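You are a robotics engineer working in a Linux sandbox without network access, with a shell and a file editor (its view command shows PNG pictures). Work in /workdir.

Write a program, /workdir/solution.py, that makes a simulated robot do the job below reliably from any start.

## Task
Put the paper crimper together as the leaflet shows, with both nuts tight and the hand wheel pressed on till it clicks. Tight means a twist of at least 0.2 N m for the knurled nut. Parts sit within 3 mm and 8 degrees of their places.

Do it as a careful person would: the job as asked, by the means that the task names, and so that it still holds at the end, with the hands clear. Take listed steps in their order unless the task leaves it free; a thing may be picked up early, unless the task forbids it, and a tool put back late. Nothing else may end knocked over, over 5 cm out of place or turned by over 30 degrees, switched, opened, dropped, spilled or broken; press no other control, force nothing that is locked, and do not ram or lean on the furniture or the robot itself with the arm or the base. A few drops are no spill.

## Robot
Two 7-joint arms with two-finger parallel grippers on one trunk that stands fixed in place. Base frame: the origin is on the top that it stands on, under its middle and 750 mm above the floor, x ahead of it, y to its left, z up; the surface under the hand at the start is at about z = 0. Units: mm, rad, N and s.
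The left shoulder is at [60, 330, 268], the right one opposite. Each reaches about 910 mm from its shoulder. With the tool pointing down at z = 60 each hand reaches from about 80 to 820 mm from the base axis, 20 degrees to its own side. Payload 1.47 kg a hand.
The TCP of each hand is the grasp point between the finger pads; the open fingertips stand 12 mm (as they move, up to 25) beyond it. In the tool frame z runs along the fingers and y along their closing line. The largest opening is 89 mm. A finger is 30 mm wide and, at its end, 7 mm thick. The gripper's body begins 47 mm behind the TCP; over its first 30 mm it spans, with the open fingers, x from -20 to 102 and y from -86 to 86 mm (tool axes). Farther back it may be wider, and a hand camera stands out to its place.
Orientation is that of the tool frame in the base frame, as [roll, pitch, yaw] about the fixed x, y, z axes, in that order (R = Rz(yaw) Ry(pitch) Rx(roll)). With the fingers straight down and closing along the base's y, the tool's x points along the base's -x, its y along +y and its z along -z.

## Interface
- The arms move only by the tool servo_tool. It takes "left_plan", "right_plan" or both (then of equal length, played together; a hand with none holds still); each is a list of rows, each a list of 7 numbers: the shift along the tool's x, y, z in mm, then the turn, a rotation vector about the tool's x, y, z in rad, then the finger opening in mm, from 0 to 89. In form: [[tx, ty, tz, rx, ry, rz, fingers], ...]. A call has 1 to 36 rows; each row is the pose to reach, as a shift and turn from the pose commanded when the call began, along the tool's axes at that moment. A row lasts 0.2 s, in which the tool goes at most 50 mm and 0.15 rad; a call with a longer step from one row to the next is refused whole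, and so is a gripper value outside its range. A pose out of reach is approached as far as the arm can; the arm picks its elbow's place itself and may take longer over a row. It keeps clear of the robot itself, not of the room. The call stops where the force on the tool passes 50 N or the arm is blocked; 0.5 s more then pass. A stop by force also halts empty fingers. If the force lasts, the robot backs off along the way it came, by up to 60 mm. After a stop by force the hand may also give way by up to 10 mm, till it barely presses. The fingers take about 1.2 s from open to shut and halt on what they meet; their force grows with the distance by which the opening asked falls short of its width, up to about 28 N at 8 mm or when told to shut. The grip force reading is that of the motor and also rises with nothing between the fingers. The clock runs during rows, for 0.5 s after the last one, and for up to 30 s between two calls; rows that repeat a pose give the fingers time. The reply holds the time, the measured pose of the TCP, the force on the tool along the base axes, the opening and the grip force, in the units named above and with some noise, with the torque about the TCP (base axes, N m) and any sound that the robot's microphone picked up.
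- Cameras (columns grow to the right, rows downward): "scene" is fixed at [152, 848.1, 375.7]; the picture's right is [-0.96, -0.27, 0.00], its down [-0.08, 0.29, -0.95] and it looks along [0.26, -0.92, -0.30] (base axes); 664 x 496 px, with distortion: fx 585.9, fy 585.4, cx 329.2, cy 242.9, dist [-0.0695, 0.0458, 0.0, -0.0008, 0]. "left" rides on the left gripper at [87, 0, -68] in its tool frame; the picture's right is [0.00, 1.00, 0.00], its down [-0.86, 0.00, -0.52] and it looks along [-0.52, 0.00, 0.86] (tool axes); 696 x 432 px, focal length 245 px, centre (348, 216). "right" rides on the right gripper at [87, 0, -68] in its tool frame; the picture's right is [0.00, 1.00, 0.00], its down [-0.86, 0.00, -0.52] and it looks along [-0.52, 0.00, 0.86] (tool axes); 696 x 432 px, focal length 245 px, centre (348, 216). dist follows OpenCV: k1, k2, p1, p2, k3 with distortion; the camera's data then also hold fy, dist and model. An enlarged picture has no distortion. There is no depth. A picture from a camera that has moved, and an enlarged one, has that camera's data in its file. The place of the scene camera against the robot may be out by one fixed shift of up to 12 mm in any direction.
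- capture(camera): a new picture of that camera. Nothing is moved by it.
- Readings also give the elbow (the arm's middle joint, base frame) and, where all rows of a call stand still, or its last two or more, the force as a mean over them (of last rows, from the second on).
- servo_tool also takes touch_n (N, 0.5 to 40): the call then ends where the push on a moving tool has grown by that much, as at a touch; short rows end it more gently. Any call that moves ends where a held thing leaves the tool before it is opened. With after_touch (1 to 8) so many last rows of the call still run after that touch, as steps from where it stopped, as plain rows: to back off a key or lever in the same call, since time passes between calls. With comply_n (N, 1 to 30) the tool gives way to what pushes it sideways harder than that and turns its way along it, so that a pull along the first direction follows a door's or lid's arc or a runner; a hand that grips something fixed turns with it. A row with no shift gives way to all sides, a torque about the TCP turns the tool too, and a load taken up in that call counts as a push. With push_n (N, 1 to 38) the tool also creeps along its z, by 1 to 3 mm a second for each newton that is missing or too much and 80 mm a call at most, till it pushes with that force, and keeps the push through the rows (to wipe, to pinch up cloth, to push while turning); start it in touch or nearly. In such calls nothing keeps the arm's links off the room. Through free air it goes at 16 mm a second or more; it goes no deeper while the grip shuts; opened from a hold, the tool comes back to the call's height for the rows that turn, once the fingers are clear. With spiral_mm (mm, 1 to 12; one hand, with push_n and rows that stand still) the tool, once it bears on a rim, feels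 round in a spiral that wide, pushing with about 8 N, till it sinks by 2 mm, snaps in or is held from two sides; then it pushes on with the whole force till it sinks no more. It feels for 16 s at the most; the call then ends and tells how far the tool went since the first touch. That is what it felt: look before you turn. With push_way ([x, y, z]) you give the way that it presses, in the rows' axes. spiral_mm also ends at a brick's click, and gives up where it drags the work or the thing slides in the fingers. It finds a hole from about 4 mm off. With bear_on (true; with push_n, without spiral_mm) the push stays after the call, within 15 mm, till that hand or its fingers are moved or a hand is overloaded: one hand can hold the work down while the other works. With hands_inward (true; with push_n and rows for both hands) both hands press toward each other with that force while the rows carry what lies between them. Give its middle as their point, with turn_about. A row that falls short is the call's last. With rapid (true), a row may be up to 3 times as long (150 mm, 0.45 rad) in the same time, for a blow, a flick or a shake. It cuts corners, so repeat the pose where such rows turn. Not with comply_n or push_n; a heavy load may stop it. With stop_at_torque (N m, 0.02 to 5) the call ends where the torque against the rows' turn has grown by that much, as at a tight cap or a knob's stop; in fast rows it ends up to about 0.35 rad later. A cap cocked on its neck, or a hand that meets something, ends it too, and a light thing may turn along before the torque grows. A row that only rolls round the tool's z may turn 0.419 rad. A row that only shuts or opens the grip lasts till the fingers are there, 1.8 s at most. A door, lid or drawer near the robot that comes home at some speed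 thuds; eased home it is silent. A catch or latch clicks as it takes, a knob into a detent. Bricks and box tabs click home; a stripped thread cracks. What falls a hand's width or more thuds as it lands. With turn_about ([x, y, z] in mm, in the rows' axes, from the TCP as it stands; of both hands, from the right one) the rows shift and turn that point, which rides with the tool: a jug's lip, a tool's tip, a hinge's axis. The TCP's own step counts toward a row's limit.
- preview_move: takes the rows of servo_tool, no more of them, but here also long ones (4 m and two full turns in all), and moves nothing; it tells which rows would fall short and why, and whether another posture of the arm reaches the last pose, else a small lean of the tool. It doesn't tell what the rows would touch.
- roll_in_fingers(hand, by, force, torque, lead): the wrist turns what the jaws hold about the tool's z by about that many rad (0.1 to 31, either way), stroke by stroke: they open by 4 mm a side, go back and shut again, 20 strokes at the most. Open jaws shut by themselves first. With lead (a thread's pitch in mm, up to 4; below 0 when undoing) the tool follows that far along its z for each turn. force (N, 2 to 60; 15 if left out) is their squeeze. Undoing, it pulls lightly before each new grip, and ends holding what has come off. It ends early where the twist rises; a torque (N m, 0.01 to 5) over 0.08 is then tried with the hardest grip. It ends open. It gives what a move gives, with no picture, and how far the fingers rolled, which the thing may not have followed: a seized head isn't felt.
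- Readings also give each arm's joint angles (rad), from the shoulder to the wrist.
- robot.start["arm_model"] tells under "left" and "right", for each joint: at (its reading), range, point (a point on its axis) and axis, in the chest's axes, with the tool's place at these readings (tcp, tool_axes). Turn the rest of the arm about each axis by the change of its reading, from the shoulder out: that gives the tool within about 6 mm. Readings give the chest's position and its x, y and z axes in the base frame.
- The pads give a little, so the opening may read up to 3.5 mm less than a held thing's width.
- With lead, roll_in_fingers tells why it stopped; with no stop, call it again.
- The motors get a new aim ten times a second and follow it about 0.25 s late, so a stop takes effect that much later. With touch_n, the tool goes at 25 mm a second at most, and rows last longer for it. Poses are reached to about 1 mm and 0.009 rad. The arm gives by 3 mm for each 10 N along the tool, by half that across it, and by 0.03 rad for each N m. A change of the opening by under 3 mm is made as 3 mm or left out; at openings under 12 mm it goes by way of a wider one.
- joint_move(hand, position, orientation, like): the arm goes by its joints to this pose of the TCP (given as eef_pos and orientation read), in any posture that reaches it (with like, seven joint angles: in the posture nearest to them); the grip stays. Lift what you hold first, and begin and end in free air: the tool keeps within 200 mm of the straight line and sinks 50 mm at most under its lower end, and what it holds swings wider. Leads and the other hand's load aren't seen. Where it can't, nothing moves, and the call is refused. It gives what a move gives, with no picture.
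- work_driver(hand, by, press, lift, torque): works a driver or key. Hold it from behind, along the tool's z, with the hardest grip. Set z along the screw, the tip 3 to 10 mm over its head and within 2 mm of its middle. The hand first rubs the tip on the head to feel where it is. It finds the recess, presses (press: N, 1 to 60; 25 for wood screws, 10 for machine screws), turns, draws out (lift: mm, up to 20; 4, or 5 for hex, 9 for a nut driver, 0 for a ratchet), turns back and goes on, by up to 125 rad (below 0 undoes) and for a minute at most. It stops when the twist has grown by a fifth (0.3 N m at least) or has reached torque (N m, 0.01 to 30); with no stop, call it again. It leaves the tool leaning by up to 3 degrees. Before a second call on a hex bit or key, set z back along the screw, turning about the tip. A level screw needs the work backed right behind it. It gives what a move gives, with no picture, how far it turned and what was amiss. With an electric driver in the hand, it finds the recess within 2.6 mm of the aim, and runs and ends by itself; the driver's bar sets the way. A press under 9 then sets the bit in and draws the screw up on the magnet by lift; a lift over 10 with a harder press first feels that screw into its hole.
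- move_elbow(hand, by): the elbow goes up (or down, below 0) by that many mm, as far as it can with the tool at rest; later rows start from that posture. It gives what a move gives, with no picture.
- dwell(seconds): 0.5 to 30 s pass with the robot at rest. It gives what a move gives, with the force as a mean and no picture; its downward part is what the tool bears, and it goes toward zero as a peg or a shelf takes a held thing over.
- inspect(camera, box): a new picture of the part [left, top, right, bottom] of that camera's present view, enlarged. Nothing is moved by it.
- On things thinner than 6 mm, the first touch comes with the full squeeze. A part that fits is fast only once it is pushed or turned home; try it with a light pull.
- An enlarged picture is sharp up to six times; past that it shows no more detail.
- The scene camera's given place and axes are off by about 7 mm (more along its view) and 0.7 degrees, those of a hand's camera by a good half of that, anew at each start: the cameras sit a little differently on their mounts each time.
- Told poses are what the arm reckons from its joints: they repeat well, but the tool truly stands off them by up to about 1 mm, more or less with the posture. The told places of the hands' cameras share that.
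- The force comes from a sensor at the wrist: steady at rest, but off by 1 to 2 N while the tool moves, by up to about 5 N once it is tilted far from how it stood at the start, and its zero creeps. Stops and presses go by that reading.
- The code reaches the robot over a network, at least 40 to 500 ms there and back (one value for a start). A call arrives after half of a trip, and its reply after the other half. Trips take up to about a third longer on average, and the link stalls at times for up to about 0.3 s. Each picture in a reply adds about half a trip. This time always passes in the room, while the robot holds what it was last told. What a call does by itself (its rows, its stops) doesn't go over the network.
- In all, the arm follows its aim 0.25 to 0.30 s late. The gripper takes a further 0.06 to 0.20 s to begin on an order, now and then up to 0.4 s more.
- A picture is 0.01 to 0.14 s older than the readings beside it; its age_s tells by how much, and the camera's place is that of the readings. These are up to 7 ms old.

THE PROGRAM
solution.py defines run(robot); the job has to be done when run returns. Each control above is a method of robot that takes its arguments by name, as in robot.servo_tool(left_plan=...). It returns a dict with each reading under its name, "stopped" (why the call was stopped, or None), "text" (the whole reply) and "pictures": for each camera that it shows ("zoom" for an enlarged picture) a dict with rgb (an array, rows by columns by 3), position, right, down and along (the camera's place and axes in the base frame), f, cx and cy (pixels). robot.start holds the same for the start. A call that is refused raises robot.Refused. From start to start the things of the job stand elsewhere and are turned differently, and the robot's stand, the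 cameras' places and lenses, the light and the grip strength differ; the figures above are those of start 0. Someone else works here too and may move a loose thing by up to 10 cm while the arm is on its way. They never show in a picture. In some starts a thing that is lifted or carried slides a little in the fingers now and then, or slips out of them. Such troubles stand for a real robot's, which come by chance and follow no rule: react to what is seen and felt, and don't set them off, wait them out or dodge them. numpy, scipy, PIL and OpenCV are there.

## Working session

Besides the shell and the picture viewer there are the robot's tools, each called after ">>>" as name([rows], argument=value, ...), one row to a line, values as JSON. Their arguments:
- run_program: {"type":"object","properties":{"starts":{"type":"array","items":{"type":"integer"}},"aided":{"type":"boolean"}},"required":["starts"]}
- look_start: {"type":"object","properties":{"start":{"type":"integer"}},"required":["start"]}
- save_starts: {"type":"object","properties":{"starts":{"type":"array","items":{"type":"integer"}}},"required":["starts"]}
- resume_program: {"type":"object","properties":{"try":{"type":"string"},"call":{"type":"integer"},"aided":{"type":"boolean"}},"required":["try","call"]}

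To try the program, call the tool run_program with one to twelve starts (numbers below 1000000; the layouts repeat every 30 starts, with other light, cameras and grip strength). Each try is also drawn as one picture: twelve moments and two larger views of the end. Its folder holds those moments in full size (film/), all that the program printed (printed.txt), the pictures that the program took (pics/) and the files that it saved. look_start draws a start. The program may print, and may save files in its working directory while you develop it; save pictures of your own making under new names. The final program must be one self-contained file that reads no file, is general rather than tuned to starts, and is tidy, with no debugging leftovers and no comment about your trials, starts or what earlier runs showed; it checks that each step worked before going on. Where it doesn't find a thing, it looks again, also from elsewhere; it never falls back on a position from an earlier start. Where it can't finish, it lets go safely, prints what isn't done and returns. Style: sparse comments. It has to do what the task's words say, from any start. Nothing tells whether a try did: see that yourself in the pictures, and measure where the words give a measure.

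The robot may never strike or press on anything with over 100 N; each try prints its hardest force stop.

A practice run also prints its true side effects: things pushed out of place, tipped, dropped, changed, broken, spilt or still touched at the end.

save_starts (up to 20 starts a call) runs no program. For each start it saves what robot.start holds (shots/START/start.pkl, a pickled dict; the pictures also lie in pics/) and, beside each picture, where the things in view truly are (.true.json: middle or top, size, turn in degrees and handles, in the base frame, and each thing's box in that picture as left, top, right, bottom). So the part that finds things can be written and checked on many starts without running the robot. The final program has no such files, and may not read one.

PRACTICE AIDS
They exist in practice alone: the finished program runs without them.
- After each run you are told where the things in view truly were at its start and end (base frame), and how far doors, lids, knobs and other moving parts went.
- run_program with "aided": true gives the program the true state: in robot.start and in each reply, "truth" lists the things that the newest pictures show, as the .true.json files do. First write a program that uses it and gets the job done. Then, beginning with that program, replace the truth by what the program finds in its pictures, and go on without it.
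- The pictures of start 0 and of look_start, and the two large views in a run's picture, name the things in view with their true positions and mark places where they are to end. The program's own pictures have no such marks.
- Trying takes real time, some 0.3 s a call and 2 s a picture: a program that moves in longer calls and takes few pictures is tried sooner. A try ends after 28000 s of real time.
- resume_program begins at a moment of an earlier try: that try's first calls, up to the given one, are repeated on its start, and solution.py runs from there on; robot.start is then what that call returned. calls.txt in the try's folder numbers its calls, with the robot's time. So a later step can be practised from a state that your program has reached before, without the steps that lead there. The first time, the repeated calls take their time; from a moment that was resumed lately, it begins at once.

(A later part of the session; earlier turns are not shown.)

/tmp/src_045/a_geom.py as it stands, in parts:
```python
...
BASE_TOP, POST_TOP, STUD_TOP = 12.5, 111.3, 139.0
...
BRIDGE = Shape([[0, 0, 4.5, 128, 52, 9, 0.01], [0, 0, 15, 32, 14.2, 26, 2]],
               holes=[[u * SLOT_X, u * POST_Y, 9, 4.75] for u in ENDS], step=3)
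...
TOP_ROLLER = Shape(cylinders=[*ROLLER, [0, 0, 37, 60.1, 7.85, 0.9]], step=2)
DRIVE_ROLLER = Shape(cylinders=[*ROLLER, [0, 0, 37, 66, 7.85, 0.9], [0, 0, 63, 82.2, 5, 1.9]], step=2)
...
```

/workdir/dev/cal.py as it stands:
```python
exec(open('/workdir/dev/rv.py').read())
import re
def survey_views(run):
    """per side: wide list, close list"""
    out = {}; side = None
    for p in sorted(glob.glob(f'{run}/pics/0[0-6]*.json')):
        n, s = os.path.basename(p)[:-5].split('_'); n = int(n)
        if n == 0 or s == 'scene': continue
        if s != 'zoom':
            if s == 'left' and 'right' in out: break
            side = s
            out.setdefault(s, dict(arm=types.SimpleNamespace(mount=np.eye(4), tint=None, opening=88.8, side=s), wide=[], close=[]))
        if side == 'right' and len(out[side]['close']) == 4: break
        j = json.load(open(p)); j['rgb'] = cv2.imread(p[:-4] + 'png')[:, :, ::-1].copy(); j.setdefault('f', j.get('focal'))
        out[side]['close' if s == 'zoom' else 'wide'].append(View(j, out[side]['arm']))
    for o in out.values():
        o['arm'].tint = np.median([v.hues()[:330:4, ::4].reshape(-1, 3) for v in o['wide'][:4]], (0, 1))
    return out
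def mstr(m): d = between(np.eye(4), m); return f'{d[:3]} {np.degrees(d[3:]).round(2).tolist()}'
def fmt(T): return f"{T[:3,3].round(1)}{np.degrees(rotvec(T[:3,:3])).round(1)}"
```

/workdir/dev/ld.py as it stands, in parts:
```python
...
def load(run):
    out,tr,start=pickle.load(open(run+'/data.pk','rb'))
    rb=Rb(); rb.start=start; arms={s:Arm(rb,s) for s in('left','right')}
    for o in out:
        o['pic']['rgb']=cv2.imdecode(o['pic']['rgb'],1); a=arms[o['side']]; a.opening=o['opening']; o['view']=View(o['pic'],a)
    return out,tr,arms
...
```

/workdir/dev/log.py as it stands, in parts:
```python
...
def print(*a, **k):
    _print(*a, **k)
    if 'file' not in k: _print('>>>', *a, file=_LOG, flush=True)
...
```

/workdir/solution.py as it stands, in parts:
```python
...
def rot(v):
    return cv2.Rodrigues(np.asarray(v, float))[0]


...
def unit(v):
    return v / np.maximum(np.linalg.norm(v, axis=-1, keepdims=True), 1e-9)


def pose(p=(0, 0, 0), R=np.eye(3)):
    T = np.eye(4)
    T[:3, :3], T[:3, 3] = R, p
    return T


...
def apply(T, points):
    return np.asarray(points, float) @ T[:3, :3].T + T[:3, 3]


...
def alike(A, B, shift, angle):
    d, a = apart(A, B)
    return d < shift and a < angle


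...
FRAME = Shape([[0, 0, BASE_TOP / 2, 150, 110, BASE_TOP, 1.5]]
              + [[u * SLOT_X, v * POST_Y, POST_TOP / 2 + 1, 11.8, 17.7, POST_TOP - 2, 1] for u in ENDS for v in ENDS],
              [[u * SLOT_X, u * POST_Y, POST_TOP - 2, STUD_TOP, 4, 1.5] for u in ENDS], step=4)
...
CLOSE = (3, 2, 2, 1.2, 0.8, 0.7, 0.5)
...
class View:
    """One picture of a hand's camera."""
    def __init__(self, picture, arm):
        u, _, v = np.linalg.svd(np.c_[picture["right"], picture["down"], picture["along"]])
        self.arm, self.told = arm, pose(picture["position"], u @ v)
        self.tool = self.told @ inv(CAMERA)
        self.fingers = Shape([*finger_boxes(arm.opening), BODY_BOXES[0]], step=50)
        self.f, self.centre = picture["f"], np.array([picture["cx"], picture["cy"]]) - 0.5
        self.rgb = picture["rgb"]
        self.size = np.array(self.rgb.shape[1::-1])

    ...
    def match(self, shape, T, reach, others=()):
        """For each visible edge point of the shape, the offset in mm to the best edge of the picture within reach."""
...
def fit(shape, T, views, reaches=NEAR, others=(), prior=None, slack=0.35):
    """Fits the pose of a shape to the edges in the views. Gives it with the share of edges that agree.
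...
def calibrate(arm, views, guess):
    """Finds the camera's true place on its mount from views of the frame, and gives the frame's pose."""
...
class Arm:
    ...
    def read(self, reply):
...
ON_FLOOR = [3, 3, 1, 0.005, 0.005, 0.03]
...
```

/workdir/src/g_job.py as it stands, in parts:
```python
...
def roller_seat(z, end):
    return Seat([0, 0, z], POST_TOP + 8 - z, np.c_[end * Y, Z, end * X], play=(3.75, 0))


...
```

View /workdir/runs/046_start161/film.png

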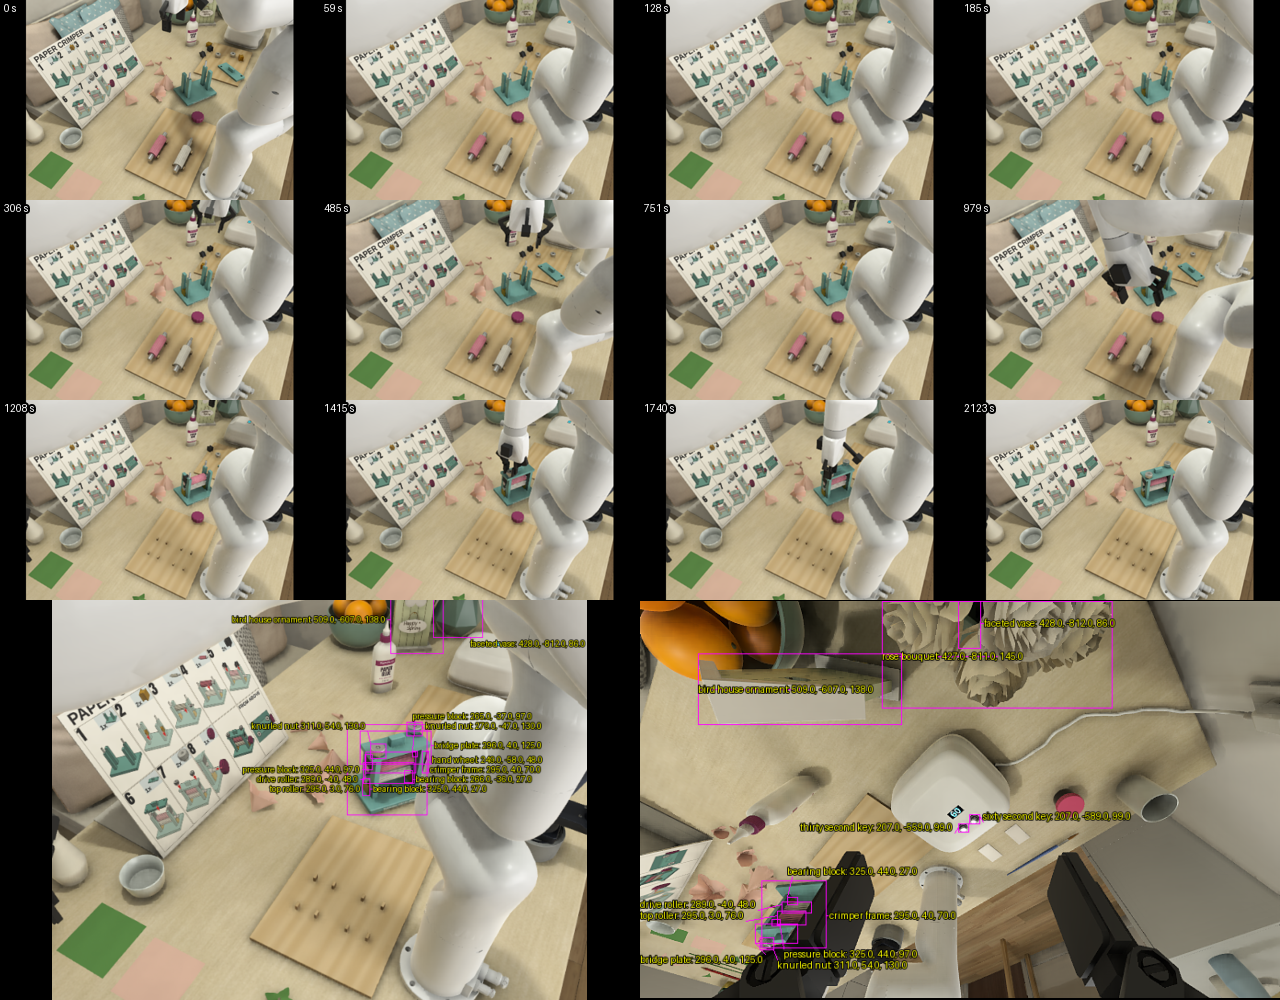

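```bash
cd /workdir && cat > dev/endviews.py <<'E'
import cv2,glob,json,sys,os,numpy as np
src=open('solution.py').read(); exec(src)
ends={139:(247,7,-169),142:(308,4,-85),146:(233,-2,-79),147:(210,-33,179),149:(300,2,69),160:(260,-27,-96)}
rows=[]
for s,(x,y,a) in ends.items():
    F=pose([x,y,0],rot(Z*np.radians(a)))
    fs=sorted(glob.glob(f'runs/046_start{s}/pics/*.json'),key=lambda p:int(os.path.basename(p).split('_')[0]))
    fs=fs[int(len(fs)*0.72):]
    tiles=[]
    for u in (-1,1):
        best=None
        for p in fs:
            j=json.load(open(p))
            if 'scene' in p: continue
            eye=np.array(j['position']); c=apply(F,[u*50,0,70]); R=np.c_[j['right'],j['down'],j['along']]
            q=(apply(F,[[u*59,0,15],[u*59,0,135],[u*50,0,70]])-eye)@R
            uv=q[:,:2]/q[:,2:]*j['f']+[j['cx'],j['cy']]
            if (q[:,2]<0).any() or (uv<5).any() or (uv>[690,425]).any(): continue
            d=unit(eye-c); sc=(d@F[:3,0]*u+0.3)*min(j['f']/q[2,2],2.5)**0.5
            if best is None or sc>best[0]: best=(sc,p,uv[2],j['f']/q[2,2])
        _,p,uv,k=best; im=cv2.imread(p[:-4]+'png'); z=2.6/k
        M=np.array([[z,0,175-z*uv[0]],[0,z,175-z*uv[1]]]); t=cv2.warpAffine(im,M,(350,350),flags=cv2.INTER_CUBIC)
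        cv2.putText(t,f'{s} end {u} {os.path.basename(p)[:-5]}',(4,16),0,0.5,(0,0,255),1); tiles.append(t)
    rows.append(np.hstack(tiles))
cv2.imwrite('/tmp/ends.png',np.vstack([np.hstack(rows[i:i+2]) for i in range(0,6,2)]))
E
python dev/endviews.py; cat runs/046_start161/printed.txt
```

```text
bearing block: it slipped out of the fingers
bearing block: it is not seen on its seat
bearing block: it slipped out of the fingers
bearing block: it is no longer where it was
hand wheel: the left hand fell short
hand wheel: the left arm finds no way there
The crimper is together.
```

View /tmp/ends.png

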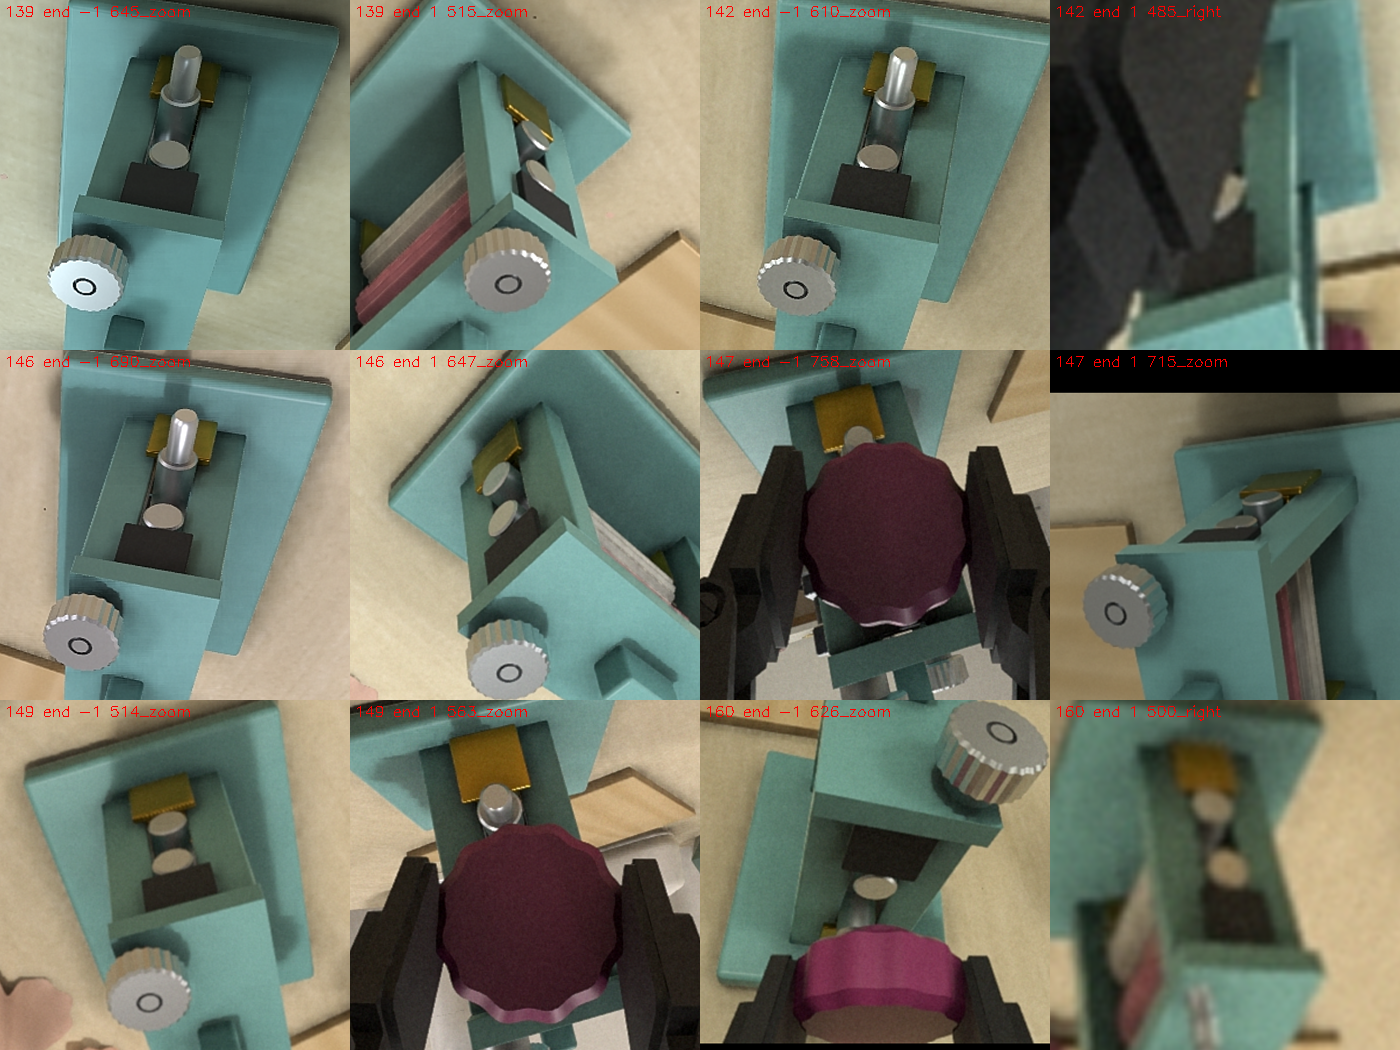

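```bash
cd /workdir && cat > dev/e142.py <<'E'
import cv2,glob,json,sys,os,numpy as np
exec(open('solution.py').read())
F=pose([308,4,0],rot(Z*np.radians(-85))); u=1
fs=sorted(glob.glob('runs/046_start142/pics/*.json'),key=lambda p:int(os.path.basename(p).split('_')[0]))
c=[]
for p in fs[int(len(fs)*0.55):]:
    j=json.load(open(p))
    if 'scene' in p: continue
    eye=np.array(j['position']); R=np.c_[j['right'],j['down'],j['along']]
    q=(apply(F,[[u*59,0,15],[u*59,0,115],[u*50,0,70]])-eye)@R
    uv=q[:,:2]/q[:,2:]*j['f']+[j['cx'],j['cy']]
    if (q[:,2]<0).any() or (uv<5).any() or (uv>[690,425]).any(): continue
    d=unit(eye-apply(F,[50,0,70])); c.append((abs(d@F[:3,0])*min(j['f']/q[2,2],2.5),p,uv[2],j['f']/q[2,2]))
c=sorted(sorted(c,key=lambda t:-t[0])[:12],key=lambda t:t[1]); tiles=[]
for _,p,uv,k in c:
    im=cv2.imread(p[:-4]+'png'); z=2.4/k
    t=cv2.warpAffine(im,np.array([[z,0,170-z*uv[0]],[0,z,170-z*uv[1]]]),(340,340),flags=cv2.INTER_CUBIC)
    cv2.putText(t,os.path.basename(p)[:-5],(4,16),0,0.5,(0,0,255),1); tiles.append(t)
cv2.imwrite('/tmp/e142.png',np.vstack([np.hstack(tiles[i:i+4]) for i in range(0,12,4)]))
E
python dev/e142.py
cat > dev/m161.py <<'E'
exec(open('/workdir/dev/cal.py').read())
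run='runs/046_start161'
o=survey_views(run); F=pose([299,-5,0],rot(Z*np.radians(-121)))
for s in o: calibrate(o[s]['arm'],o[s]['close'],F)
G=pose([295,4,0],rot(Z*np.radians(-127)))
fs=sorted(glob.glob(run+'/pics/*.json'),key=lambda p:int(os.path.basename(p).split('_')[0]))
last=None
for p in fs[20:]:
    n,s=os.path.basename(p)[:-5].split('_')
    if s!='zoom': continue
    j=json.load(open(p)); j['rgb']=cv2.imread(p[:-4]+'png')[:,:,::-1].copy()
    best=[]
    for side in o:
        v=View(j,o[side]['arm']); m=v.match(FRAME,F,1)
        if m is None or len(m[0])<200: continue
        for S in (F,G): best.append(fit(FRAME,S,[v],CLOSE,(),(S,np.eye(3),ON_FLOOR)))
    if best:
        T,sc=max(best,key=lambda t:t[1])
        if sc>0.42 and (last is None or not alike(T,last,3,0.02)): print(n,fmt(T),round(sc,2),'prev',ln if last is not None else None); last=T
        if sc>0.42: ln=n
print(fs[-1])
E
python dev/m161.py; tail -5 runs/046_start161/calls.txt
```

```text
048 [299.2  -4.8   0.3][  -0.    -0.1 -121.6] 0.65 prev None
runs/046_start161/pics/1033_zoom.json
962 2114.1 s inspect
963 2117.7 s joint_move
964 2118.2 s inspect
965 2118.8 s inspect
966 2123.2 s joint_move
```

View /tmp/e142.png

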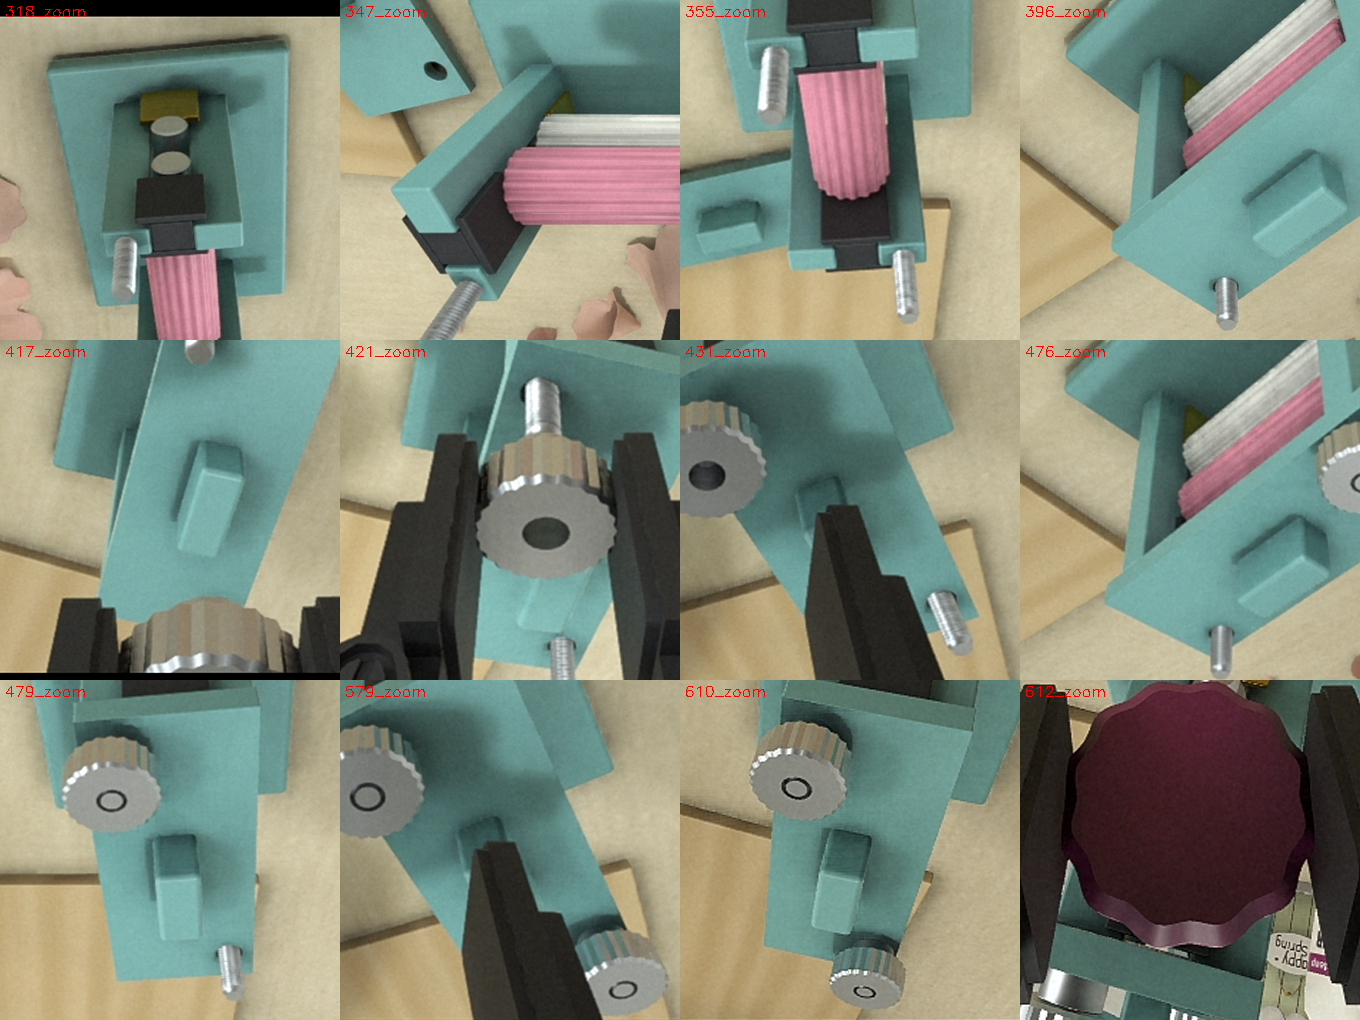

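```bash
cd /workdir && cat > dev/m161.py <<'E'
exec(open('/workdir/dev/cal.py').read())
run='runs/046_start161'
o=survey_views(run); F=pose([299,-5,0],rot(Z*np.radians(-121.5)))
for s in o: calibrate(o[s]['arm'],o[s]['close'],F)
G=pose([295,4,0],rot(Z*np.radians(-127)))
def others(S): return [(BRIDGE,S@pose(Z*POST_TOP)),(TOP_ROLLER,S@roller_seat(77,1).T),(DRIVE_ROLLER,S@roller_seat(47.7,1).T)]
fs=sorted(glob.glob(run+'/pics/*.json'),key=lambda p:int(os.path.basename(p).split('_')[0]))
for p in fs:
    n,s=os.path.basename(p)[:-5].split('_')
    if s!='zoom' or int(n)<840: continue
    j=json.load(open(p)); j['rgb']=cv2.imread(p[:-4]+'png')[:,:,::-1].copy()
    best=[]
    for side in o:
        v=View(j,o[side]['arm']); m=v.match(FRAME,F,1,others(F))
        if m is None or len(m[0])<60: continue
        for S in (F,G): best.append(fit(FRAME,S,[v],CLOSE,others(S),(S,np.eye(3),ON_FLOOR)))
    if best:
        T,sc=max(best,key=lambda t:t[1])
        if sc>0.35: print(n,fmt(T),round(sc,2))
E
python dev/m161.py; tail -62 runs/046_start161/calls.txt | awk '{printf "%s:%s:%s ", $1,$2,$4}'; ls runs/046_start161/pics | grep png | sort -n | tail -24 | tr '\n' ' '
```

```text
841 [298.7  -4.5   0.3][  -0.1    0.2 -121.6] 0.61
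844 [299.8  -4.3   0.9][   0.2   -0.3 -121.6] 0.66
849 [299.   -4.8   0.4][   0.1   -0.2 -121.6] 0.5
887 [297.6  -3.4  -0.2][  -0.1    0.2 -121.2] 0.53
909 [297.   -4.1  -0.2][  -0.   -0. -121.] 0.51
912 [297.2  -3.9  -0. ][  -0.    0. -121.] 0.61
915 [297.5  -3.4  -0.1][   0.1    0.1 -121.2] 0.62
918 [297.   -3.8   0.1][  -0.1    0.1 -121. ] 0.54
931 [298.6  -4.5   0.5][  -0.     0.2 -121.6] 0.53
934 [299.1  -5.   -0. ][   0.1   -0.1 -121.7] 0.69
937 [298.8  -4.7   0.4][  -0.1   -0.1 -121.6] 0.69
940 [298.1  -5.8   0.3][  -0.1   -0.1 -121.6] 0.59
965 [296.9  -3.4  -0.4][  -0.2   -0.3 -121.3] 0.55
998 [298.2  -3.4  -0.4][  -0.     0.1 -121.1] 0.57
1001 [297.   -3.4  -0.3][  -0.2   -0.2 -121.3] 0.55
1029 [293.5   4.4   0.4][   0.2   -0.2 -126.5] 0.56
1030 [293.1   4.8   0.3][   0.    -0.  -126.6] 0.6
1032 [294.1   6.1  -0.8][   0.1    0.  -126.7] 0.52
1033 [294.    5.7  -0.2][   0.    -0.1 -126.7] 0.62
905:1993.4:servo_tool 906:1997.2:servo_tool 907:1998.6:servo_tool 908:2001.0:servo_tool 909:2004.0:servo_tool 910:2006.0:servo_tool 911:2008.7:joint_move 912:2009.2:capture 913:2009.8:inspect 914:2011.9:joint_move 915:2012.4:capture 916:2013.1:inspect 917:2016.7:joint_move 918:2017.1:capture 919:2017.8:inspect 920:2028.8:joint_move 921:2030.8:servo_tool 922:2033.4:servo_tool 923:2033.9:inspect 924:2038.2:servo_tool 925:2039.6:servo_tool 926:2041.6:servo_tool 927:2045.0:servo_tool 928:2048.3:joint_move 929:2048.9:inspect 930:2050.6:inspect 931:2053.2:joint_move 932:2053.6:inspect 933:2055.3:inspect 934:2064.5:servo_tool 935:2065.0:inspect 936:2065.7:inspect 937:2068.7:servo_tool 938:2069.2:inspect 939:2072.0:servo_tool 940:2075.4:servo_tool 941:2077.0:servo_tool 942:2077.4:inspect 943:2080.0:servo_tool 944:2083.2:servo_tool 945:2085.2:servo_tool 946:2086.6:servo_tool 947:2087.9:servo_tool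 948:2089.3:servo_tool 949:2090.9:servo_tool 950:2092.3:servo_tool 951:2093.9:servo_tool 952:2095.5:servo_tool 953:2097.1:servo_tool 954:2098.9:servo_tool 955:2100.3:servo_tool 956:2101.9:servo_tool 957:2104.4:servo_tool 958:2107.6:servo_tool 959:2109.6:servo_tool 960:2112.8:joint_move 961:2113.2:inspect 962:2114.1:inspect 963:2117.7:joint_move 964:2118.2:inspect 965:2118.8:inspect 966:2123.2:joint_move 952_zoom.png 956_zoom.png 964_zoom.png 965_zoom.png 970_zoom.png 979_left.png 980_zoom.png 982_left.png 983_zoom.png 985_left.png 986_zoom.png 991_zoom.png 997_zoom.png 998_zoom.png 1000_zoom.png 1001_zoom.png 1003_zoom.png 1004_zoom.png 1006_zoom.png 1010_zoom.png 1029_zoom.png 1030_zoom.png 1032_zoom.png 1033_zoom.png 
```

```bash
cd /workdir && cat src/*.py | cmp - solution.py && echo "clean build"; grep -c "open(\|truth\|pickle\|imwrite" solution.py; tail -12 solution.py
```

```text
clean build
0
                print(why)


def run(robot):
    job = Job(robot)
    todo = [BEARING_BLOCK] * 2 + [DRIVE, IDLER] + [PRESSURE_BLOCK] * 2 + [PLATE] + [KNURLED_NUT] * 2 + [HAND_WHEEL]
    try:
        job.assemble(todo)
        print("The crimper is together." + "".join(f" The {name} may not sit right." for name in job.doubted))
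    except Exception as why:
        print(f"Stopped: {why}. Not fitted:", ", ".join(kind.name for kind in todo))
    job.finish()
```

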